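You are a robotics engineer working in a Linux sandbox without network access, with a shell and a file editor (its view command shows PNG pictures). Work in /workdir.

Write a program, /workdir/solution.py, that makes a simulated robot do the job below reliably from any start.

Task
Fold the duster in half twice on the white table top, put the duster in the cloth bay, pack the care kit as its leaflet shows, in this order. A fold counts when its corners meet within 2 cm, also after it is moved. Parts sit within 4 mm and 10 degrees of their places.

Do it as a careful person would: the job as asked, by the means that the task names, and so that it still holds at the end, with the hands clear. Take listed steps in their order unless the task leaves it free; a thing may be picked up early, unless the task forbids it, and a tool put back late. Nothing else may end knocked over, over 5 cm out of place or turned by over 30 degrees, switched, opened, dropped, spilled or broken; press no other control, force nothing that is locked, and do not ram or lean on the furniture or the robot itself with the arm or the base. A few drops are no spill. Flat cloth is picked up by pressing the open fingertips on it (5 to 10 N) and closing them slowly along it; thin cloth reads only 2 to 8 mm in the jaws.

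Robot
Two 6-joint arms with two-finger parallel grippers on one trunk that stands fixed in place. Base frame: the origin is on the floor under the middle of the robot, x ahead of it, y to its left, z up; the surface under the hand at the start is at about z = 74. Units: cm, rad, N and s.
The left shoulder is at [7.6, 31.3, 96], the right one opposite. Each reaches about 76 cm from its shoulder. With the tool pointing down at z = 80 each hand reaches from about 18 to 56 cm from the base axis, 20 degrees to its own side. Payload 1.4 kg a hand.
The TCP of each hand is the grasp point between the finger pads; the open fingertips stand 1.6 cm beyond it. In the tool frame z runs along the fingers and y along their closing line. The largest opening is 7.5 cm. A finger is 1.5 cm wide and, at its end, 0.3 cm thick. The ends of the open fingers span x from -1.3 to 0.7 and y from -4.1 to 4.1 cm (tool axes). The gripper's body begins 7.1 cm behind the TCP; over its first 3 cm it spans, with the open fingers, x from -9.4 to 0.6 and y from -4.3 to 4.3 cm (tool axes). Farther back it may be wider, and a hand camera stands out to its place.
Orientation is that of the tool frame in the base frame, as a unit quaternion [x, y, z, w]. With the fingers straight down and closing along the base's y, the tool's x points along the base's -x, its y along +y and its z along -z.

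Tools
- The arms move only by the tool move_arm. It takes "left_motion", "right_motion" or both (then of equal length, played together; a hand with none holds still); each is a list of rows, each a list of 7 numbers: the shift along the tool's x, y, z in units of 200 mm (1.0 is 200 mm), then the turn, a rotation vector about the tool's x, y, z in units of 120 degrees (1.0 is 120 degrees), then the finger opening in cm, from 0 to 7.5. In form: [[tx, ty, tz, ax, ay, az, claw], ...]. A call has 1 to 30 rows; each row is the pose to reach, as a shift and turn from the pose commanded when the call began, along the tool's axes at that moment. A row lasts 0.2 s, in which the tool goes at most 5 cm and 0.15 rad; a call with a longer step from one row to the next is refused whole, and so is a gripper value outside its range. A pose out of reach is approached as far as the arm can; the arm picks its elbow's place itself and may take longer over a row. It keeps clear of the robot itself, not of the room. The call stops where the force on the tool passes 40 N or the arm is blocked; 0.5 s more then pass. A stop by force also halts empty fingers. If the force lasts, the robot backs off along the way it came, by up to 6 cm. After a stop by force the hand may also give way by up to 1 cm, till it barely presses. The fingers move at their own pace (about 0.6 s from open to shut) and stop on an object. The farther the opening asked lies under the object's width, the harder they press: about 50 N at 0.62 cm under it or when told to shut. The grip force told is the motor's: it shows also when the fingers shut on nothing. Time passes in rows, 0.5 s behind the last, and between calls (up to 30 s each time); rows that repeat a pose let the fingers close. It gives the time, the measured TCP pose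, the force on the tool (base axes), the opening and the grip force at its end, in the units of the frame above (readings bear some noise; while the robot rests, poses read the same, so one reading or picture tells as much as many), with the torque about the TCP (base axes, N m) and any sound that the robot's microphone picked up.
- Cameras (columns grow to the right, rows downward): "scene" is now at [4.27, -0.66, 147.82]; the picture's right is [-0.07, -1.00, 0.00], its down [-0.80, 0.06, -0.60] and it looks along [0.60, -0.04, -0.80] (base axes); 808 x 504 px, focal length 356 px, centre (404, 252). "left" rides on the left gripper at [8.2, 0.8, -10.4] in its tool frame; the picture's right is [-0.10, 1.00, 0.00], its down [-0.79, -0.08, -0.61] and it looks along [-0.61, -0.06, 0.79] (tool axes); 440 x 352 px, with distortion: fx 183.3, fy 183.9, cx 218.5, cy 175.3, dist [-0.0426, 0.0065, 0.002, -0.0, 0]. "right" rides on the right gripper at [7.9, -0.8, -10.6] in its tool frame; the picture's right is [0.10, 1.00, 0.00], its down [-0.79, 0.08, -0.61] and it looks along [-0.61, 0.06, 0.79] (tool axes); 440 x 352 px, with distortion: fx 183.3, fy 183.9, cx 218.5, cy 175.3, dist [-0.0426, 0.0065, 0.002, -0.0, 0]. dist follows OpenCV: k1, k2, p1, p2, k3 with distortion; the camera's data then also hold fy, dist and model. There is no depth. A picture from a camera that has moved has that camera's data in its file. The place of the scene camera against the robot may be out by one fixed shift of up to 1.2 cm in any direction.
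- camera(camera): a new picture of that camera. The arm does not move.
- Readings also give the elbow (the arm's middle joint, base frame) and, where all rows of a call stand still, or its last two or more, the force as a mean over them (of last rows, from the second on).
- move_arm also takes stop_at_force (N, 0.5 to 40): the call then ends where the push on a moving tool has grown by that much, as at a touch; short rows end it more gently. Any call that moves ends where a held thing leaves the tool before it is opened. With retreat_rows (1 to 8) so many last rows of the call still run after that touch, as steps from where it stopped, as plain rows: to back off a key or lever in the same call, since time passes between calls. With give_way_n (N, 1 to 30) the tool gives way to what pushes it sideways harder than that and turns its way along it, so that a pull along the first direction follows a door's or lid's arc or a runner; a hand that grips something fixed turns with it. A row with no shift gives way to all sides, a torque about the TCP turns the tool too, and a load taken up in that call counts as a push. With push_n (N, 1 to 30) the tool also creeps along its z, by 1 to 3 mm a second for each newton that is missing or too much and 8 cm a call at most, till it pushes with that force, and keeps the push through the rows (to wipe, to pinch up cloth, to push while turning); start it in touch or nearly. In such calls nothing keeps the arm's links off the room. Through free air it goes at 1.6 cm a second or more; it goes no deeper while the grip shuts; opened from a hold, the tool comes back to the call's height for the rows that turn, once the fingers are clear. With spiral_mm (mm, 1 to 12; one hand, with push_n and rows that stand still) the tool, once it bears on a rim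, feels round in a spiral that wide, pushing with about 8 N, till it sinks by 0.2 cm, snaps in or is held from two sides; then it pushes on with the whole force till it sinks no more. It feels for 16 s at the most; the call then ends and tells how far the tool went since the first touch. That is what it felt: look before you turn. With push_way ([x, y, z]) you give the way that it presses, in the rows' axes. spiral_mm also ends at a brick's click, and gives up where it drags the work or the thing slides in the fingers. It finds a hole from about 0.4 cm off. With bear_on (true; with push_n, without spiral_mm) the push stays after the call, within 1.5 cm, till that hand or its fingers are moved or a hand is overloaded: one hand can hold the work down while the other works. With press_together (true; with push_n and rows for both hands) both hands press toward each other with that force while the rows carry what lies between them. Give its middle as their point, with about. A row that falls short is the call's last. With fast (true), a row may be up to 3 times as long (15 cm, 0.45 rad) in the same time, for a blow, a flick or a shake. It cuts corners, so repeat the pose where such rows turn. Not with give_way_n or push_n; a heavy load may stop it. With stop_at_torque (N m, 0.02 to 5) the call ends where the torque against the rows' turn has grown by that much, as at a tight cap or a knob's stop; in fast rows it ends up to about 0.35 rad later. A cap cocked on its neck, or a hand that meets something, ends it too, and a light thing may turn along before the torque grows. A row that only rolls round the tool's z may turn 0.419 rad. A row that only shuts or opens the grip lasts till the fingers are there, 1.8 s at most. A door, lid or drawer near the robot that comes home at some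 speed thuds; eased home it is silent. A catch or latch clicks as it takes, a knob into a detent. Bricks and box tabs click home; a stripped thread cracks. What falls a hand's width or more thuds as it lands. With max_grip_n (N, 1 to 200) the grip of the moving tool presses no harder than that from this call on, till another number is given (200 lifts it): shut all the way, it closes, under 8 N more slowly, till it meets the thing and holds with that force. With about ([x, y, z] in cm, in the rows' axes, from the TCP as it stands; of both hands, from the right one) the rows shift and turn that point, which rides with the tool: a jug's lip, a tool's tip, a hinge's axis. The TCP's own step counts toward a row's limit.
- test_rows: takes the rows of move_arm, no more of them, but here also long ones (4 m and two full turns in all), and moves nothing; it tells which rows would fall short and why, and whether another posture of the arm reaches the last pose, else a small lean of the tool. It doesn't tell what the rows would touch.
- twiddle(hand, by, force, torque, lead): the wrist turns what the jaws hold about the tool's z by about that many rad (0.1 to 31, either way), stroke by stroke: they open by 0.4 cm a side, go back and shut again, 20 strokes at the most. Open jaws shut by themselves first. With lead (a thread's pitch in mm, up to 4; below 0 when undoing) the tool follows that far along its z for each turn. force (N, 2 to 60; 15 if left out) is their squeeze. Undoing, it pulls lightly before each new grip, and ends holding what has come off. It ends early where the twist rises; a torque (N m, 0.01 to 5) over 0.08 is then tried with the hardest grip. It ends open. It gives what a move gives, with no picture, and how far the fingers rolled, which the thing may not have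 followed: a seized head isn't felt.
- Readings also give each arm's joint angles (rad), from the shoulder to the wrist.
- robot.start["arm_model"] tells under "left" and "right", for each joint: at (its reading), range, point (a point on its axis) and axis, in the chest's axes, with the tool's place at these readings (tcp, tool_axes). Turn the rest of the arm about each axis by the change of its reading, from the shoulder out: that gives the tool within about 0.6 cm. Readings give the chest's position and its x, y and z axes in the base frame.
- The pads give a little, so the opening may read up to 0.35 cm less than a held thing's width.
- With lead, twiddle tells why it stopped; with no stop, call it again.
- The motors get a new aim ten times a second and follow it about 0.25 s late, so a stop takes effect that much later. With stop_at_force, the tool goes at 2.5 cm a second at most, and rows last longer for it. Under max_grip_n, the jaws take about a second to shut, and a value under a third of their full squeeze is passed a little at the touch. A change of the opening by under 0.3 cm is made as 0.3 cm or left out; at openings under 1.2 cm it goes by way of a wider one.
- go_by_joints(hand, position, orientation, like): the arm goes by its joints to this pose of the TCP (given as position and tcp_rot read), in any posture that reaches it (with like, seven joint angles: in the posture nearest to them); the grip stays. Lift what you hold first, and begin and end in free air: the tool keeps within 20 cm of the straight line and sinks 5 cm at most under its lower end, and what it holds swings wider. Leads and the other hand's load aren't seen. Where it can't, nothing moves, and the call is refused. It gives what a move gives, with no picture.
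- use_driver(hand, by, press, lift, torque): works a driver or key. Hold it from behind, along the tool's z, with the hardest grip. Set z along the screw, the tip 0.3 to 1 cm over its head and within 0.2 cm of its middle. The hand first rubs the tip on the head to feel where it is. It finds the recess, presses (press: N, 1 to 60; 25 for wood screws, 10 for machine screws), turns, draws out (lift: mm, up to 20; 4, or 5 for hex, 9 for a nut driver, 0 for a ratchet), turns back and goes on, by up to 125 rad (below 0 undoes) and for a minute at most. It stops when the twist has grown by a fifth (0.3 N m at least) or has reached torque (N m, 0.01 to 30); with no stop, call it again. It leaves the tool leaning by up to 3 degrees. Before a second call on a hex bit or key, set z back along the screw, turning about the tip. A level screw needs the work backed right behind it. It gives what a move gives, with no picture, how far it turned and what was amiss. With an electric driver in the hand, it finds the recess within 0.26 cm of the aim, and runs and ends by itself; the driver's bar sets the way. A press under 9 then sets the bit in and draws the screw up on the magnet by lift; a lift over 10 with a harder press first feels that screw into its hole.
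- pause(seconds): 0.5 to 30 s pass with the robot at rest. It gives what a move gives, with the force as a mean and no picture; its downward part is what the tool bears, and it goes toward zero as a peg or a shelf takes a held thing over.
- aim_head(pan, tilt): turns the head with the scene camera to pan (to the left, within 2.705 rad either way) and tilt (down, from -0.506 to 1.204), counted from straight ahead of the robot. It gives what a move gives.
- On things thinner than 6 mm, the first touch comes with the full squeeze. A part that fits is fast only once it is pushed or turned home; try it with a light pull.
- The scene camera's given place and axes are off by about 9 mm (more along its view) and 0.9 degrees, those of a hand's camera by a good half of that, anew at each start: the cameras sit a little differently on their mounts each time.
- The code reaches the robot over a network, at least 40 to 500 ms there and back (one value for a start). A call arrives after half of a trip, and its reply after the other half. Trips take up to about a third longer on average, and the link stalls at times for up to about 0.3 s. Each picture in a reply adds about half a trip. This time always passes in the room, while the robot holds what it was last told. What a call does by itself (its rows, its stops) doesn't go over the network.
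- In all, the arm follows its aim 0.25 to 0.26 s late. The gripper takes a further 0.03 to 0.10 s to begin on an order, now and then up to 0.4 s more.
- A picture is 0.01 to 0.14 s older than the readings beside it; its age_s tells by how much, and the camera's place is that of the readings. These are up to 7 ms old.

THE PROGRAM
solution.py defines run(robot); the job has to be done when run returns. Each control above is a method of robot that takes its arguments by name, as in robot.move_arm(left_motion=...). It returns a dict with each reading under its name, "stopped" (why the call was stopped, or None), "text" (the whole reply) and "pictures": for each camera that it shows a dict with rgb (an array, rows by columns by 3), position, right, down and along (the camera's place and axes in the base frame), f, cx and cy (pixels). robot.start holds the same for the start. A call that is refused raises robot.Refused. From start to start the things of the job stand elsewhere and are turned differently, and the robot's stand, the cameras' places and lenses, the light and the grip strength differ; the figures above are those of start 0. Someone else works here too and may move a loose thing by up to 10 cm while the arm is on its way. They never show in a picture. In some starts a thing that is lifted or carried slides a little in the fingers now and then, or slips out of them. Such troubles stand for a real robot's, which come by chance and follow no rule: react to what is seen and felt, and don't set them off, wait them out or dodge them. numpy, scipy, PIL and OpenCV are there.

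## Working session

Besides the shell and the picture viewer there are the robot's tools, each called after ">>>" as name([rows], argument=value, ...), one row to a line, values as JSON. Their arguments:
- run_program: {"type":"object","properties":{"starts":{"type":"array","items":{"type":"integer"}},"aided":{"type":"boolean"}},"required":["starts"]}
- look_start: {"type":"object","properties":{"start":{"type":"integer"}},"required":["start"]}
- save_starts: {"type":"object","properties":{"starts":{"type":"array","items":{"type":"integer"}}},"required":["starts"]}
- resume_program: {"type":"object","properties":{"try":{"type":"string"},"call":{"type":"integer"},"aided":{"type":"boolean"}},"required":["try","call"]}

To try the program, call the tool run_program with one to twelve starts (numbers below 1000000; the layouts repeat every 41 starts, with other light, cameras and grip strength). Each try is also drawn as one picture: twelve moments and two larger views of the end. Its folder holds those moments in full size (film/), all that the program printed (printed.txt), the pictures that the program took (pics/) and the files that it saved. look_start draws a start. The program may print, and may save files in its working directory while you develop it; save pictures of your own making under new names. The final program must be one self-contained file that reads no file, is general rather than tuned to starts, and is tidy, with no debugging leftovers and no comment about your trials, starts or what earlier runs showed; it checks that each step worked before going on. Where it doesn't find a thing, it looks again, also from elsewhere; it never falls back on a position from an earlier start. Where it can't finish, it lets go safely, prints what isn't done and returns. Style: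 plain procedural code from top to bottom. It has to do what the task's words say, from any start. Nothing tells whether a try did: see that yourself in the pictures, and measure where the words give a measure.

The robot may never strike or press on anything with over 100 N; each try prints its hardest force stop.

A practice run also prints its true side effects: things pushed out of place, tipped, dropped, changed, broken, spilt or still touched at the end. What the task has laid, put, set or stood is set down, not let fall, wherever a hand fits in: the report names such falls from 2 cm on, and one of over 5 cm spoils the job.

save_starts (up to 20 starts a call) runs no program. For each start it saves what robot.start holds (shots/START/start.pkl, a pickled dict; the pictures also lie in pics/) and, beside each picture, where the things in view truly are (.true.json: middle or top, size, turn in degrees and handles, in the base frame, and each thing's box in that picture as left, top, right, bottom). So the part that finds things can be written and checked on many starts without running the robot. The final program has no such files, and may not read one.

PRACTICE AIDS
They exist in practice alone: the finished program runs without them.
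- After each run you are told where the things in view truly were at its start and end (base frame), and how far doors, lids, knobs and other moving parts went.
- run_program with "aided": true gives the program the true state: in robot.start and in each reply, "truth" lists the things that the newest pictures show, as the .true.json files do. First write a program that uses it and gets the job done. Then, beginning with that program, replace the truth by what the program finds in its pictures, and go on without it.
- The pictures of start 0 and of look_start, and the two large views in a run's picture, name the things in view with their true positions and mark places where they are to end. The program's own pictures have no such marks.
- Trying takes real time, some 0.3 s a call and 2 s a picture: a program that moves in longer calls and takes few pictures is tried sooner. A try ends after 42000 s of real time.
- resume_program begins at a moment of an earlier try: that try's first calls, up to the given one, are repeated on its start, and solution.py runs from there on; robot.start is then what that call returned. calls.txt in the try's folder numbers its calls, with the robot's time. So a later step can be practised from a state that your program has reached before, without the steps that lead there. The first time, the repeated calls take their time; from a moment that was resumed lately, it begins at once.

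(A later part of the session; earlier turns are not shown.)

```bash
cd /workdir/runs; for r in 199* 185* 184*; do grep -h "START\|RELEASED\|SHOW shut\|SHOW down\|MEASURE 2\|MEASURE 3\|CHK3\| GOT " $r/log.txt | sed -e 's/ K \[.*in tool/ in tool/; s/ far .*//' | awk -v r=$r '{ if($2=="START") printf "\n%s ", r; if ($2=="SHOW") {i=index($0,"in tool"); printf "\n      %s %s", $3, substr($0,i+8)} else {$1=""; printf "%s%s", ($2=="RELEASED"||$2=="GOT")?"\n     ":"", $0}}'; done | cut -c1-200 | head -150
```

```text
199_start23  START (-0.3 0.9 0.1) (-28.9 0.9 0.8) (-29.0 -0.4 0.3) max 29.0
      shut [[2.8, 1.2, -3.4], [3.0, -0.2, -2.6]] F 0.9 0.21 0.21
      down [[2.8, 0.4, -3.5], [2.9, 0.2, -2.8]] F 0.9 0.21 0.21
      RELEASED (0.1 0.2 0.0) (0.9 0.7 0.7) (-0.2 0.6 0.5) max 1.3 MEASURE 2 left 1.7 0.5
      GOT (0.1 0.2 0.0) (1.0 0.5 0.6) (0.1 0.8 0.3) max 1.3
199_start24  START (0.0 -0.5 1.4) (-29.2 0.1 0.7) (-28.8 0.1 0.0) max 29.2
      shut [[2.9, 0.9, -3.8], [2.5, -1.4, -2.9]] F 1.4 0.21 0.21
      down [[2.5, 1.9, -3.1], [2.7, -0.7, -2.7]] F 5.7 0.21 0.21
      RELEASED (0.1 -0.0 0.0) (0.3 0.1 0.1) (0.1 -0.8 2.4) max 2.5 MEASURE 2 left 3.7 4.2
199_start26  START (-0.5 1.0 -0.5) (-29.2 0.4 0.8) (-29.4 0.5 -0.7) max 29.4
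      shut [[2.2, 1.3, -3.7], [2.5, -0.2, -3.9]] F 0.2 0.21 0.22
      down [[1.6, 1.7, -3.6], [2.0, -0.3, -4.1]] F 1.1 0.21 0.23
      RELEASED (-0.5 0.5 0.0) (1.9 -0.4 0.0) (1.2 -0.5 0.6) max 2.6 MEASURE 2 left 1.3 1.1
      GOT (-0.4 0.5 0.0) (1.8 -0.4 0.0) (0.9 -0.1 0.3) max 2.3 CHK3RIGHT (-0.0 -0.2 0.1) (1.2 -0.6 0.0) (0.6 -0.3 0.3) max 1.4 MEASURE 3 right 1.2 1.0
199_start27  START (-0.4 1.2 1.4) (-29.5 1.7 0.8) (-28.6 0.9 0.0) max 29.5
      shut [[3.0, 0.2, -4.0], [1.2, -1.6, 1.0]] F 2.2 0.2 0.19
      down [[2.7, 1.6, -3.4], [1.0, -1.7, 1.0]] F 4.2 0.22 0.19
      RELEASED (-1.0 2.4 0.0) (-0.2 2.1 0.0) (-4.2 -0.3 2.8) max 5.5 MEASURE 2 left 4.5 3.7
199_start27  START (0.6 0.0 0.6) (-28.5 -0.3 0.6) (-28.8 0.2 -0.5) max 29.4
      shut [[1.6, 0.2, -3.1], [2.6, 0.2, -3.5]] F 1.1 0.22 0.22
      down [[1.5, 0.3, -3.0], [2.6, 0.2, -3.4]] F 3.8 0.22 0.22
      RELEASED (0.3 0.2 0.2) (0.6 -1.1 -0.3) (0.2 -0.3 0.1) max 1.5 MEASURE 2 left 1.3 0.2
      GOT (0.2 0.1 0.2) (0.4 -1.3 -0.1) (0.2 -0.4 0.3) max 1.4 CHK3RIGHT (0.1 -0.0 0.1) (0.6 -1.2 -0.1) (0.6 -0.7 0.2) max 1.4 MEASURE 3 right 0.7 0.6
199_start30  START (-0.0 0.1 0.0) (-27.7 -0.4 -0.2) (-28.6 -0.1 -0.3) max 28.6
      shut [[1.6, 0.3, -3.1], [1.7, -1.7, -3.5]] F 1.0 0.22 0.18
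      down [[1.4, -0.0, -3.2], [2.7, -0.4, -4.3]] F 0.2 0.22 0.18
      RELEASED (-0.1 -0.2 0.1) (1.0 -1.8 0.0) (1.0 -0.1 0.3) max 2.1 MEASURE 2 left 0.6 1.7
      GOT (-0.0 -0.3 0.1) (1.3 -1.7 0.0) (1.3 0.1 0.1) max 2.1 CHK3RIGHT (-0.0 -0.1 0.1) (1.2 -1.7 0.0) (1.3 -1.2 0.3) max 2.1 MEASURE 3 right 1.3 1.1
199_start43  START (-1.1 -0.4 1.2) (-29.9 -0.1 0.2) (-29.4 0.1 -0.3) max 29.9
      shut [[0.2, 0.2, -5.6], [0.8, -1.6, -2.2]] F 2.5 0.24 0.2
      down [[-0.0, 0.4, -5.4], [0.8, -1.5, -2.1]] F 1.4 0.2 0.2
      RELEASED (-0.9 0.3 0.0) (2.3 -0.2 0.0) (-0.2 0.1 0.2) max 3.3 MEASURE 2 left None
199_start45  START (0.3 0.4 0.8) (-29.1 0.4 1.3) (-29.1 0.5 0.0) max 29.4
      shut [[2.5, 0.4, -3.9], [2.6, -1.4, -3.0]] F 1.7 0.21 0.22
      down [[2.7, 1.4, -3.4], [2.9, -0.5, -2.8]] F 1.9 0.21 0.22
      RELEASED (0.1 0.4 0.0) (0.2 0.4 0.2) (-0.4 0.8 0.5) max 1.0 MEASURE 2 left 1.0 2.3
199_start47  START (-0.3 1.1 0.9) (-29.8 1.3 0.5) (-29.0 1.2 0.0) max 29.8
      shut [[1.1, 0.3, -4.9], [2.9, -1.0, -3.4]] F 1.9 0.2 0.24
      down [[1.1, -0.0, -4.6], [3.1, -1.0, -3.3]] F 3.2 0.2 0.24
      RELEASED (-1.5 2.5 0.0) (0.1 1.3 0.0) (-1.9 2.7 0.5) max 3.4 MEASURE 2 left 1.9 3.0
199_start49  START (-0.5 0.3 0.8) (-29.7 0.3 1.1) (-29.3 0.4 1.1) max 29.7
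      shut [[1.0, 0.1, -5.5], [3.1, 0.1, -4.2]] F 1.3 0.2 0.23
      down [[0.9, 0.0, -5.5], [3.0, 0.2, -4.3]] F 1.7 0.2 0.23
      RELEASED (-0.8 0.9 0.0) (1.8 0.4 0.0) (-0.3 1.6 0.0) max 2.6 MEASURE 2 left 1.5 1.6
      GOT (-0.8 0.9 0.0) (1.8 1.0 0.0) (-0.4 2.1 0.0) max 2.5 CHK3RIGHT (-0.8 0.4 0.0) (1.7 -0.3 0.0) (-1.1 0.9 0.0) max 3.0 MEASURE 3 right 2.8 1.1
199_start51  START (0.0 -0.2 1.4) (-28.8 0.1 0.3) (-29.2 -0.1 0.3) max 29.2
      shut [[2.3, -0.5, -3.6], [2.8, -0.5, -3.1]] F 1.8 0.21 0.21
      down [[2.2, -0.2, -3.4], [2.4, -0.3, -3.1]] F 1.2 0.21 0.21
      RELEASED (0.3 -0.0 0.3) (0.7 -0.2 0.4) (0.2 -0.3 0.5) max 0.9 MEASURE 2 left 1.6 1.2
      GOT (0.3 -0.1 0.2) (0.8 -0.1 0.3) (0.1 0.0 0.3) max 0.8 CHK3RIGHT (0.1 -0.1 0.1) (0.6 -0.3 0.2) (0.1 -0.1 0.2) max 0.7 MEASURE 3 right 0.8 0.7
185_start11  START (-1.6 1.5 0.3) (-29.2 1.6 0.0) (-28.7 0.4 0.0) max 29.2
      shut [[3.1, -2.2, -2.1], [2.0, -1.7, -1.1]] F 1.0 0.0 0.09
185_start11  START (-1.5 1.5 0.4) (-29.8 1.8 0.0) (-29.2 0.0 0.0) max 29.8
      shut [[-1.1, 0.1, 0.9], [-0.2, 1.6, 3.8]] F 1.4 0.18 0.18
      down [[-1.1, -0.3, 0.7], [-7.9, -8.2, 5.6]] F 1.4 0.18 0.18
      RELEASED (-2.5 1.2 0.3) (0.1 -0.8 2.0) (-11.2 -13.2 2.7) max 17.5 MEASURE 2 left 4.2 5.7
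185_start13  START (-1.3 -0.5 1.0) (-29.4 0.3 0.1) (-29.3 0.6 0.0) max 29.4
      shut [[-1.4, 0.1, -3.3], [3.3, -0.3, -2.7]] F 2.3 0.21 0.21
      down [[-1.7, 0.2, -3.3], [3.1, -0.4, -2.8]] F 2.5 0.21 0.21
      RELEASED (-2.2 0.0 0.9) (2.5 -2.7 0.3) (-0.1 0.1 1.1) max 5.5 MEASURE 2 left 2.8 3.4
185_start16  START (0.5 -0.0 0.3) (-28.0 0.1 0.5) (-27.8 0.0 0.4) max 28.5
      shut [[3.8, -0.1, -3.7], [3.2, -0.6, -2.6]] F 0.6 0.22 0.13
      down [[3.6, 1.2, -3.5], [3.6, -0.9, -1.5]] F 1.3 0.22 0.13
      RELEASED (0.4 0.3 0.0) (0.1 0.6 0.1) (-1.8 0.5 0.3) max 2.2 MEASURE 2 left 2.5 2.5
      GOT (0.5 0.2 0.0) (0.1 0.1 0.2) (-1.8 -0.0 0.3) max 2.3
185_start17  START (-1.1 0.9 1.1) (-29.2 1.3 -0.5) (-28.3 1.1 -0.3) max 29.2
      shut [[3.0, 0.0, -4.2], [3.4, -0.9, -2.8]] F 2.3 0.2 0.24
185_start18  START (-0.3 0.7 1.1) (-28.3 0.9 0.0) (-28.2 -0.6 0.0) max 28.3
      shut [[1.1, -2.0, -4.3], [1.2, -4.4, -2.1]] F 1.2 0.17 0.23
      down [[1.2, -2.0, -4.1], [-7.7, -10.1, 5.1]] F 3.5 0.17 0.23
      RELEASED (-1.7 1.6 0.8) (0.1 1.8 1.2) (-14.5 -11.9 1.2) max 20.0
185_start3  START (-0.1 0.3 0.7) (-29.1 0.2 1.1) (-28.8 1.0 0.0) max 29.1
      shut [[0.7, 0.2, -4.2], [2.7, -1.5, -2.8]] F 1.2 0.22 0.22
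      down [[0.6, 0.1, -4.3], [2.8, -1.5, -3.1]] F 2.7 0.22 0.22
      RELEASED (-1.7 0.8 0.1) (1.3 -0.4 0.0) (-0.9 1.5 0.8) max 3.2 MEASURE 2 left 2.5 2.7
      GOT (-1.7 0.8 0.1) (1.5 -0.0 0.0) (-0.9 1.9 0.7) max 3.3
185_start5  START (-0.6 0.5 0.0) (-29.2 0.7 1.0) (-29.1 0.2 0.1) max 29.2
      shut [[2.7, 0.4, -4.1], [3.0, -1.0, -3.0]] F 2.0 0.21 0.2
      down [[2.2, 1.1, -3.7], [3.0, -0.3, -2.9]] F 3.1 0.21 0.2
      RELEASED (-0.6 0.8 0.0) (0.7 0.5 0.0) (-0.5 0.9 0.0) max 1.3 MEASURE 2 left 1.0 1.4
      GOT (-0.7 0.7 0.0) (0.7 0.6 0.0) (-0.5 1.0 0.0) max 1.4 CHK3RIGHT (0.3 0.6 0.1) (1.2 -0.1 0.0) (0.0 0.4 0.4) max 1.3 MEASURE 3 right 0.7 0.9
185_start7  START (-0.2 0.7 1.2) (-29.3 1.0 1.0) (-29.2 0.9 0.1) max 29.3
      shut [[2.9, -0.1, -3.7], [1.3, -2.0, -2.3]] F 2.0 0.2 0.2
      down [[2.7, 0.7, -3.2], [2.9, -0.8, -2.4]] F 2.8 0.2 0.2
      RELEASED (-0.4 1.0 0.3) (-0.2 0.9 0.3) (-0.8 0.3 0.9) max 1.3 MEASURE 2 left 2.0 1.9
      GOT (-0.3 1.0 0.2) (-0.1 0.9 0.3) (-1.1 0.9 0.9) max 1.7
185_start7  START (0.4 0.5 0.1) (-28.7 0.6 0.9) (-29.0 0.3 0.3) max 29.4
      shut [[2.5, 0.4, -4.3], [2.6, -0.7, -4.1]] F 0.7 0.2 0.17
      down [[2.1, 0.8, -3.9], [2.2, -0.8, -3.8]] F 0.1 0.2 0.17
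      RELEASED (0.3 0.5 0.1) (1.4 -0.1 0.3) (1.1 0.1 0.3) max 1.4 MEASURE 2 left 0.6 0.9
      GOT (0.3 0.5 0.1) (1.2 0.1 0.3) (0.9 0.3 0.2) max 1.3
185_start9  START (0.7 0.3 0.4) (-28.0 0.1 0.9) (-28.7 0.3 -0.4) max 29.3
      shut [[2.8, -0.1, -5.4], [-0.1, -1.5, 1.1]] F 1.8 0.22 0.2
      down [[1.3, 1.7, -4.6], [1.0, -2.2, 1.6]] F 2.8 0.22 0.2
      RELEASED (0.8 0.3 0.4) (3.6 -2.6 -0.4) (3.0 -3.0 -0.2) max 4.5
184_start0  START (-0.4 0.5 0.2) (-29.2 0.5 -0.1) (-28.8 0.6 -0.1) max 29.2
      shut [[1.6, 0.2, -2.9], [1.5, -1.7, -2.1]] F 1.4 0.2 0.23
      down [[1.5, 0.0, -2.7], [2.6, -0.2, -2.3]] F 0.7 0.2 0.23
      RELEASED (0.1 0.2 0.1) (0.6 -1.6 0.2) (-0.3 -1.0 0.3) max 1.9 MEASURE 2 left 1.7 1.9
      GOT (0.1 0.2 0.1) (0.3 -1.8 0.3) (-2.5 -0.2 0.4) max 3.2
184_start12  START (0.1 0.6 -0.1) (-27.9 0.2 0.9) (-28.4 -0.0 0.8) max 28.5
      shut [[3.6, -2.3, -3.0], [4.2, -2.1, -3.5]] F 1.0 0.22 0.18
      down [[5.2, 1.5, -2.2], [5.3, 1.6, -3.0]] F 1.8 0.22 0.18
      RELEASED (-0.0 0.5 0.0) (-1.5 1.8 0.4) (-0.5 2.0 0.6) max 2.3 MEASURE 2 left 2.9 4.1
184_start15  START (0.3 0.9 0.9) (-28.9 0.6 1.6) (-29.1 0.3 0.0) max 29.4
      shut [[3.1, 0.5, -3.5], [0.5, -1.7, -2.3]] F 1.8 0.21 0.21
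      down [[2.8, 1.6, -2.9], [1.5, -1.6, -2.0]] F 5.2 0.21 0.22
      RELEASED (0.2 0.9 0.1) (0.1 0.8 0.2) (-0.5 0.2 1.3) max 1.6 MEASURE 2 left 2.3 1.7
184_start19  START (-0.6 0.4 0.6) (-29.7 -0.3 0.3) (-29.2 0.5 0.7) max 29.7
      shut [[0.7, 0.3, -2.6], [1.5, 0.2, -1.9]] F 1.3 0.21 0.21
      down [[0.7, -0.5, -3.1], [1.5, -0.6, -2.4]] F 2.3 0.21 0.21
      RELEASED (-1.0 0.5 0.3) (1.3 -1.5 2.6) (-1.7 -0.2 1.6) max 3.8
184_start2  START (-0.2 1.0 0.6) (-27.8 1.6 0.0) (-29.5 1.1 0.0) max 29.5
      shut [[2.3, -1.0, -3.1], [2.8, -2.4, -1.7]] F 0.2 0.8 0.22
      down [[3.0, -0.5, -1.8], [-0.8, -8.7, 4.8]] F 0.4 0.2 0.22
      RELEASED (-0.1 1.5 0.4) (-1.1 1.2 1.2) (-12.2 -3.7 1.5) max 13.2 MEASURE 2 left 2.4 2.0
184_start22  START (-0.3 1.5 0.2) (-29.1 1.9 0.1) (-29.0 1.2 -0.2) max 29.1
      shut [[3.1, 0.5, -3.6], [2.7, -0.7, -2.1]] F 0.9 0.22 0.19
      down [[2.6, 0.7, -3.5], [2.6, -0.0, -2.3]] F 2.1 0.22 0.19
      RELEASED (-0.5 1.2 0.0) (0.0 1.3 0.0) (-1.4 1.1 0.4) max 1.8 MEASURE 2 left 2.0 2.2
      GOT (-0.2 1.2 0.0) (0.2 1.2 0.0) (-1.0 1.6 0.3) max 1.9 CHK3RIGHT (0.1 0.4 0.2) (-0.1 0.1 0.2) (-2.6 0.9 0.4) max 2.8 MEASURE 3 right 2.5 2.3
184_start28  START (-0.3 -0.0 0.9) (-29.0 0.5 0.0) (-28.8 0.1 0.0) max 29.0
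      shut [[2.6, 0.0, -3.7], [2.3, -1.6, -2.1]] F 2.3 0.24 0.21
      down [[2.6, 0.1, -3.6], [2.6, -1.3, -2.1]] F 2.9 0.24 0.24
      RELEASED (-0.1 -0.0 0.6) (0.1 -0.2 0.6) (-1.2 -0.3 1.5) max 1.9 MEASURE 2 left 2.6 2.6
184_start28  START (0.6 0.3 0.1) (-28.2 0.1 1.0) (-28.4 0.2 0.4) max 29.0
      shut [[1.4, 0.2, -1.8], [2.8, -0.0, -3.3]] F 1.5 0.21 0.21
      down [[1.1, 0.0, -1.5], [2.6, -0.2, -3.2]] F 1.4 0.21 0.21
      RELEASED (0.0 -0.1 0.4) (-0.4 -4.1 0.2) (-1.0 -0.4 1.0) max 4.1 MEASURE 2 left 3.0 3.1
184_start4  START (-0.3 0.2 0.0) (-29.1 0.6 0.1) (-29.4 0.6 0.0) max 29.4
      shut [[1.9, -0.0, -3.5], [0.9, -2.1, -2.8]] F 0.2 0.2 0.12
      down [[2.0, 1.0, -2.9], [2.4, 0.2, -3.0]] F 2.8 0.2 0.12
      RELEASED (0.2 0.1 0.0) (0.1 -1.0 0.2) (-0.2 -0.7 0.7) max 1.2 MEASURE 2 left 1.8 2.2 MEASURE 2 left 2.0 2.5
      GOT (0.1 0.1 0.0) (-0.3 -2.9 0.2) (-1.9 -1.6 0.5) max 3.0
184_start6  START (0.5 0.6 0.5) (-28.5 0.6 0.6) (-28.6 0.6 0.5) max 29.2
      shut [[3.9, -1.4, -2.5], [2.7, -1.6, -2.9]] F 0.6 0.22 0.18
      down [[4.0, 0.2, -2.4], [4.4, 0.4, -1.4]] F 2.7 0.2 0.16
      RELEASED (0.4 0.6 0.1) (-0.1 0.5 0.2) (-0.9 0.8 0.2) max 1.3 MEASURE 2 left 2.2 2.2
184_start8  START (-0.1 0.2 0.3) (-29.3 0.3 0.2) (-28.3 0.7 0.0) max 29.3
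      shut [[-0.3, 0.1, -3.8], [3.1, -0.8, -2.7]] F 1.9 0.2 0.2
      down [[-0.5, 0.2, -3.6], [3.2, -0.1, -2.4]] F 2.5 0.2 0.2
      RELEASED (-1.6 0.9 0.4) (2.2 -2.2 0.8) (-0.5 -0.2 0.6) max 4.9 MEASURE 2 left 3.1 3.6
184_start8  START (0.1 0.2 0.1) (-28.5 0.6 -0.3) (-28.9 0.3 -0.3) max 29.0
      shut [[1.2, 0.1, -2.5], [2.0, -1.6, -2.9]] F 0.0 0.2 0.15
      down [[1.1, 0.1, -2.1], [2.8, -0.2, -3.2]] F 3.4 0.2 0.15
      RELEASED (0.1 0.0 0.0) (-0.6 -1.1 0.6) (-1.0 0.0 0.9) max 1.5 MEASURE 2 left 2.2 2.2
```

```bash
cd /workdir/runs; for r in 199*; do awk -v r=$r '/ START/{on=1; print r, $0} on&&/pinch|TENT|SHOW ready|SHOW shut|SHOW down|RELEASED/{print "    "$0} /RELEASED|LOST/{on=0}' $r/log.txt; done | sed 's/ L \[.*F / F /' | cut -c1-220
```

```text
199_start23 1006.3 START (-0.3 0.9 0.1) (-28.9 0.9 0.8) (-29.0 -0.4 0.3) max 29.0
    1022.3    pinch right [36.63 -8.15] open 3.8 down [-0.48  0.2   0.18] got [-0.1   2.    0.27] gap 0.21 (1, [-1.3, 11.1, -1.7])
    1026.0 TENT [ 0.31 -0.3 ] [[0.4, 0.5], [0.6, -0.4]]
    1036.1 SHOW ready top/bot [[0.7, -0.2, 0.5], [0.9, 0.7, 0.5]] F 0.6 5.96 0.21 far [[29.2, 1.0, 0.1], [28.9, 0.1, 0.2]]
    1042.1 SHOW shut top/bot [[3.3, 0.5, 4.0], [2.7, 0.9, 2.5]] F 0.9 0.21 0.21 far [[29.2, 1.0, 0.1], [28.9, 0.1, 0.2]]
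    1055.3 SHOW down top/bot [[7.3, 1.6, 3.4], [6.7, 1.8, 2.9]] F 0.9 0.21 0.21 far [[7.8, 1.8, 0.1], [7.6, 1.7, 0.7]]
    1057.6 RELEASED (0.1 0.2 0.0) (0.9 0.7 0.7) (-0.2 0.6 0.5) max 1.3
199_start24  851.4 START (0.0 -0.5 1.4) (-29.2 0.1 0.7) (-28.8 0.1 0.0) max 29.2
     865.2    pinch right [35.59 -7.5 ] open 3.8 down [-0.42 -0.02  0.03] got [-0.28  2.49  0.01] gap 0.0 (2, [-0.6, 11.7, -1.8])
     880.8    pinch right [35.71 -7.08] open 4.0 down [-0.05 -0.03 -0.02] got [0.26 2.79 0.02] gap 0.21 (3, [-1.0, 12.5, -1.9])
     884.5 TENT [-0.27  0.68] [[0.4, -0.0], [0.2, 1.0]]
     893.9 SHOW ready top/bot [[0.1, -1.8, 1.4], [0.1, -0.6, 0.1]] F 0.4 6.0 0.21 far [[29.0, 1.6, 0.1], [28.9, 2.1, 1.4]]
     899.7 SHOW shut top/bot [[2.3, -0.9, 3.8], [0.8, -0.1, 2.0]] F 1.4 0.21 0.21 far [[28.4, 1.3, 0.1], [28.2, 1.7, 1.3]]
     913.3 SHOW down top/bot [[6.6, 5.2, 3.3], [4.0, 5.7, 4.0]] F 5.7 0.21 0.21 far [[7.1, 4.2, 0.1], [6.8, 4.4, 1.2]]
     915.6 RELEASED (0.1 -0.0 0.0) (0.3 0.1 0.1) (0.1 -0.8 2.4) max 2.5
199_start26  496.6 START (-0.5 1.0 -0.5) (-29.2 0.4 0.8) (-29.4 0.5 -0.7) max 29.4
     516.7    pinch right [35.62 -7.06] open 3.8 down [-0.47  0.05  0.15] got [0.83 2.34 0.26] gap 0.22 (3, [-0.9, 11.2, -0.6])
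     520.5 TENT [ 1.1 -0.7] [[0.6, 0.4], [0.2, 0.7]]
     531.2 SHOW ready top/bot [[1.6, 0.5, 2.1], [1.2, 0.1, 1.0]] F 1.2 6.0 0.22 far [[29.9, 1.2, 0.7], [29.5, 0.3, 0.2]]
     537.7 SHOW shut top/bot [[3.9, 1.0, 4.3], [2.7, 0.6, 3.4]] F 0.2 0.21 0.22 far [[29.8, 1.3, 0.7], [29.4, 0.2, 0.2]]
     553.0 SHOW down top/bot [[8.3, -0.2, 2.8], [6.7, -0.7, 4.1]] F 1.1 0.21 0.23 far [[6.7, -1.8, 0.7], [6.1, -2.3, 0.4]]
     555.6 RELEASED (-0.5 0.5 0.0) (1.9 -0.4 0.0) (1.2 -0.5 0.6) max 2.6
199_start27  686.3 START (-0.4 1.2 1.4) (-29.5 1.7 0.8) (-28.6 0.9 0.0) max 29.5
     704.4    pinch right [35.3  -7.22] open 3.8 down [-0.3  -0.03 -0.1 ] got [ 0.32  2.5  -0.  ] gap 0.19 (3, [-0.5, 10.7, -2.2])
     708.1 TENT [0.3  0.44] [[0.1, 0.3], [1.0, -0.7]]
     717.4 SHOW ready top/bot [[0.4, -0.7, 0.5], [1.3, 0.2, 0.1]] F 1.1 6.0 0.19 far [[29.6, 2.0, 0.1], [29.2, 0.8, 1.5]]
     723.1 SHOW shut top/bot [[2.3, -1.0, 3.5], [2.8, 3.5, 0.1]] F 2.2 0.2 0.19 far [[29.6, 2.0, 0.1], [28.9, 0.7, 1.4]]
     735.8 SHOW down top/bot [[9.7, 1.2, 3.2], [5.5, 4.5, 1.1]] F 4.2 0.22 0.19 far [[10.8, 2.9, 0.2], [9.5, 1.1, 1.1]]
     738.0 RELEASED (-1.0 2.4 0.0) (-0.2 2.1 0.0) (-4.2 -0.3 2.8) max 5.5
199_start27 1206.9 START (0.6 0.0 0.6) (-28.5 -0.3 0.6) (-28.8 0.2 -0.5) max 29.4
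    1225.0    pinch right [35.55 -7.31] open 3.8 down [-0.37 -0.07 -0.1 ] got [ 0.59  3.01 -0.01] gap 0.22 (1, [-1.0, 11.6, -0.7])
    1228.4 TENT [0.58 0.76] [[0.0, 0.5], [0.9, -1.0]]
    1237.8 SHOW ready top/bot [[1.5, 0.9, 2.5], [0.6, -0.8, 1.7]] F 1.0 5.98 0.22 far [[29.1, 0.7, 0.9], [29.7, 0.8, 1.4]]
    1243.5 SHOW shut top/bot [[2.4, 0.4, 3.5], [2.5, -0.6, 3.2]] F 1.1 0.22 0.22 far [[29.0, 0.7, 0.9], [29.5, 0.7, 1.5]]
    1256.2 SHOW down top/bot [[7.6, 3.6, 3.5], [7.6, 2.5, 3.6]] F 3.8 0.22 0.22 far [[8.6, 2.1, 1.0], [8.9, 2.0, 1.3]]
    1258.5 RELEASED (0.3 0.2 0.2) (0.6 -1.1 -0.3) (0.2 -0.3 0.1) max 1.5
199_start30  643.8 START (-0.0 0.1 0.0) (-27.7 -0.4 -0.2) (-28.6 -0.1 -0.3) max 28.6
     661.8    pinch right [35.8  -6.68] open 3.8 down [-0.37  0.09 -0.17] got [ 0.12  2.34 -0.06] gap 0.0 (3, [0.1, 11.2, -1.6])
     676.3    pinch right [36.41 -6.48] open 4.0 down [-0.24 -0.06 -0.1 ] got [ 0.26  2.9  -0.03] gap 0.18 (3, [-0.0, 11.6, -1.6])
     680.4 TENT [0.54 1.21] [[-0.2, 0.4], [0.7, -0.9]]
     690.3 SHOW ready top/bot [[1.2, -0.3, 1.4], [0.3, -1.6, 0.8]] F 1.0 6.05 0.18 far [[29.0, 0.2, 0.4], [29.0, 0.1, 0.4]]
     697.0 SHOW shut top/bot [[2.1, -0.1, 3.1], [0.4, -0.3, 2.2]] F 1.0 0.22 0.18 far [[27.4, -0.1, 0.4], [27.5, -0.0, 0.4]]
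     713.8 SHOW down top/bot [[5.5, 2.4, 3.2], [5.5, 0.8, 4.0]] F 0.2 0.22 0.18 far [[6.6, 0.9, 0.1], [6.5, 1.2, 0.2]]
     716.5 RELEASED (-0.1 -0.2 0.1) (1.0 -1.8 0.0) (1.0 -0.1 0.3) max 2.1
199_start43 1245.8 START (-1.1 -0.4 1.2) (-29.9 -0.1 0.2) (-29.4 0.1 -0.3) max 29.9
    1264.1    pinch right [35.04 -8.02] open 3.8 down [-0.29 -0.04 -0.09] got [ 0.18  2.33 -0.04] gap 0.0 (2, [-1.6, 11.3, -1.3])
    1276.7    pinch right [35.75 -7.82] open 4.0 down [-0.18  0.   -0.05] got [0.23 2.89 0.01] gap 0.2 (2, [-2.9, 10.8, -1.5])
    1280.4 TENT [ 0.09 -1.38] [[0.1, -0.1], [-0.5, 0.8]]
    1290.8 SHOW ready top/bot [[-0.3, 1.3, 4.2], [0.1, 1.7, 0.1]] F 0.8 6.02 0.2 far [[29.4, 1.2, 0.7], [28.2, 1.5, 1.8]]
    1296.7 SHOW shut top/bot [[0.4, 2.5, 6.0], [1.0, 4.0, 2.5]] F 2.5 0.24 0.2 far [[27.9, 0.8, 0.7], [26.4, 1.1, 1.8]]
    1309.9 SHOW down top/bot [[9.1, 1.5, 5.7], [6.0, 1.3, 3.3]] F 1.4 0.2 0.2 far [[10.1, -0.1, 0.1], [9.1, -0.4, 1.1]]
    1312.2 RELEASED (-0.9 0.3 0.0) (2.3 -0.2 0.0) (-0.2 0.1 0.2) max 3.3
199_start45  458.7 START (0.3 0.4 0.8) (-29.1 0.4 1.3) (-29.1 0.5 0.0) max 29.4
     475.9    pinch right [34.89 -8.1 ] open 3.8 down [-0.36  0.05 -0.04] got [0.36 2.47 0.03] gap 0.22 (2, [-1.5, 11.6, -1.0])
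     479.5 TENT [ 0.8  -0.08] [[0.0, -0.1], [0.1, 0.4]]
     489.6 SHOW ready top/bot [[1.0, -0.3, 1.1], [0.8, 0.2, 0.6]] F -0.4 6.02 0.22 far [[29.5, 0.9, 0.1], [29.7, 0.5, 0.9]]
     495.3 SHOW shut top/bot [[2.8, 0.2, 3.9], [1.9, 0.7, 2.2]] F 1.7 0.21 0.22 far [[29.4, 0.9, 0.1], [29.6, 0.4, 0.8]]
     508.3 SHOW down top/bot [[8.8, 0.1, 3.4], [6.8, 0.1, 3.6]] F 1.9 0.21 0.22 far [[9.8, 0.1, 0.1], [9.8, -0.3, 0.4]]
     510.5 RELEASED (0.1 0.4 0.0) (0.2 0.4 0.2) (-0.4 0.8 0.5) max 1.0
199_start47  415.8 START (-0.3 1.1 0.9) (-29.8 1.3 0.5) (-29.0 1.2 0.0) max 29.8
     434.6    pinch right [35.55 -7.31] open 3.8 down [-0.57  0.18  0.14] got [0.43 2.04 0.26] gap 0.24 (2, [-2.8, 10.4, -2.2])
     438.4 TENT [ 0.48 -0.58] [[0.3, 0.4], [-0.9, -0.5]]
     449.2 SHOW ready top/bot [[-0.4, 1.1, 2.9], [0.8, 0.2, 0.5]] F 0.4 6.0 0.24 far [[29.5, 1.8, 0.1], [28.6, 0.5, 1.0]]
     455.7 SHOW shut top/bot [[1.3, 1.1, 4.8], [1.6, 0.6, 2.2]] F 1.9 0.2 0.24 far [[28.8, 1.7, 0.1], [27.1, -0.0, 1.1]]
     470.8 SHOW down top/bot [[8.3, 2.2, 5.3], [7.3, 0.2, 4.0]] F 3.2 0.2 0.24 far [[10.6, 3.4, 0.1], [9.7, 0.9, 1.1]]
     473.4 RELEASED (-1.5 2.5 0.0) (0.1 1.3 0.0) (-1.9 2.7 0.5) max 3.4
199_start49  499.7 START (-0.5 0.3 0.8) (-29.7 0.3 1.1) (-29.3 0.4 1.1) max 29.7
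     517.5    pinch right [34.74 -6.97] open 3.8 down [-0.5   0.1   0.04] got [0.12 2.14 0.17] gap 0.21 (2, [-2.2, 10.7, -1.5])
     521.0 TENT [ 0.65 -0.94] [[-0.6, 0.5], [-0.8, 0.7]]
     531.6 SHOW ready top/bot [[-0.2, 0.4, 3.1], [0.0, 0.4, 1.3]] F 0.2 6.03 0.23 far [[29.2, 0.8, 0.1], [28.6, 0.5, 1.0]]
     537.6 SHOW shut top/bot [[0.9, 1.4, 5.4], [2.3, 0.4, 3.5]] F 1.3 0.2 0.23 far [[28.6, 0.8, 0.1], [27.6, 0.2, 0.9]]
     551.5 SHOW down top/bot [[9.1, 0.4, 5.6], [8.6, -1.3, 3.9]] F 1.7 0.2 0.23 far [[10.1, -0.2, 0.1], [9.3, -0.8, 1.0]]
     554.0 RELEASED (-0.8 0.9 0.0) (1.8 0.4 0.0) (-0.3 1.6 0.0) max 2.6
199_start51 1424.5 START (0.0 -0.2 1.4) (-28.8 0.1 0.3) (-29.2 -0.1 0.3) max 29.2
    1441.7    pinch right [34.77 -7.74] open 3.8 down [-0.66  0.05 -0.1 ] got [-0.01  2.22 -0.03] gap 0.21 (3, [-0.3, 11.6, -1.9])
    1445.5 TENT [0.49 0.17] [[0.2, 0.2], [0.5, -0.9]]
    1456.2 SHOW ready top/bot [[0.9, 0.6, 1.2], [0.6, -0.3, 1.2]] F -0.1 6.02 0.21 far [[29.7, 0.6, 0.1], [29.7, 0.8, 1.5]]
    1462.6 SHOW shut top/bot [[1.7, 0.1, 3.0], [2.0, 0.0, 2.4]] F 1.8 0.21 0.21 far [[28.8, 0.2, 0.1], [28.9, 0.5, 1.5]]
    1477.4 SHOW down top/bot [[8.6, 1.0, 3.8], [8.4, 0.8, 3.5]] F 1.2 0.21 0.21 far [[9.9, 0.3, 0.1], [10.1, 0.4, 0.9]]
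    1480.0 RELEASED (0.3 -0.0 0.3) (0.7 -0.2 0.4) (0.2 -0.3 0.5) max 0.9
```

```bash
cd /workdir/dev; cat sel.py; W=1900 python3 sel.py 'Ttent|Lready|Lin|Lshut|Ldown|chk2' 250 199_start47 199_start49 199_start43 199_start26 199_start45 199_start51
```

```text
"""sel.py regex size run_dir...: montage of the debug pictures whose names match; one row per run."""
import sys,glob,cv2,numpy as np,os,re
rx,H=re.compile(sys.argv[1]),int(sys.argv[2]); rows=[]
for a in sys.argv[3:]:
    d,*r=a.split(':'); lo,hi=map(int,r) if r else (0,999)
    for dd in sorted(glob.glob('/workdir/runs/'+d)):
        cur=[]
        for f in sorted(glob.glob(dd+'/s[0-9]*.png')):
            b=os.path.basename(f)
            if not (lo<=int(b[1:4])<=hi and rx.search(b)): continue
            im=cv2.imread(f)
            if im.shape[:2]==(352,440) and not os.environ.get('FULL'): im=im[70:330,80:360]
            im=cv2.resize(im,(im.shape[1]*H//im.shape[0],H),interpolation=cv2.INTER_AREA)
            cv2.putText(im,('' if cur else dd.split('start')[-1]+': ')+b[1:-4].lstrip('0'),(2,12),0,0.42,(0,0,255),1)
            if cur and sum(c.shape[1] for c in cur)+im.shape[1]>int(os.environ.get('W',2000)): rows.append(np.hstack(cur)); cur=[]
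            cur.append(im)
        if cur: rows.append(np.hstack(cur))
W=max(r.shape[1] for r in rows)
cv2.imwrite('/tmp/m.png',np.vstack([np.pad(r,((0,0),(0,W-r.shape[1]),(0,0))) for r in rows]))
```

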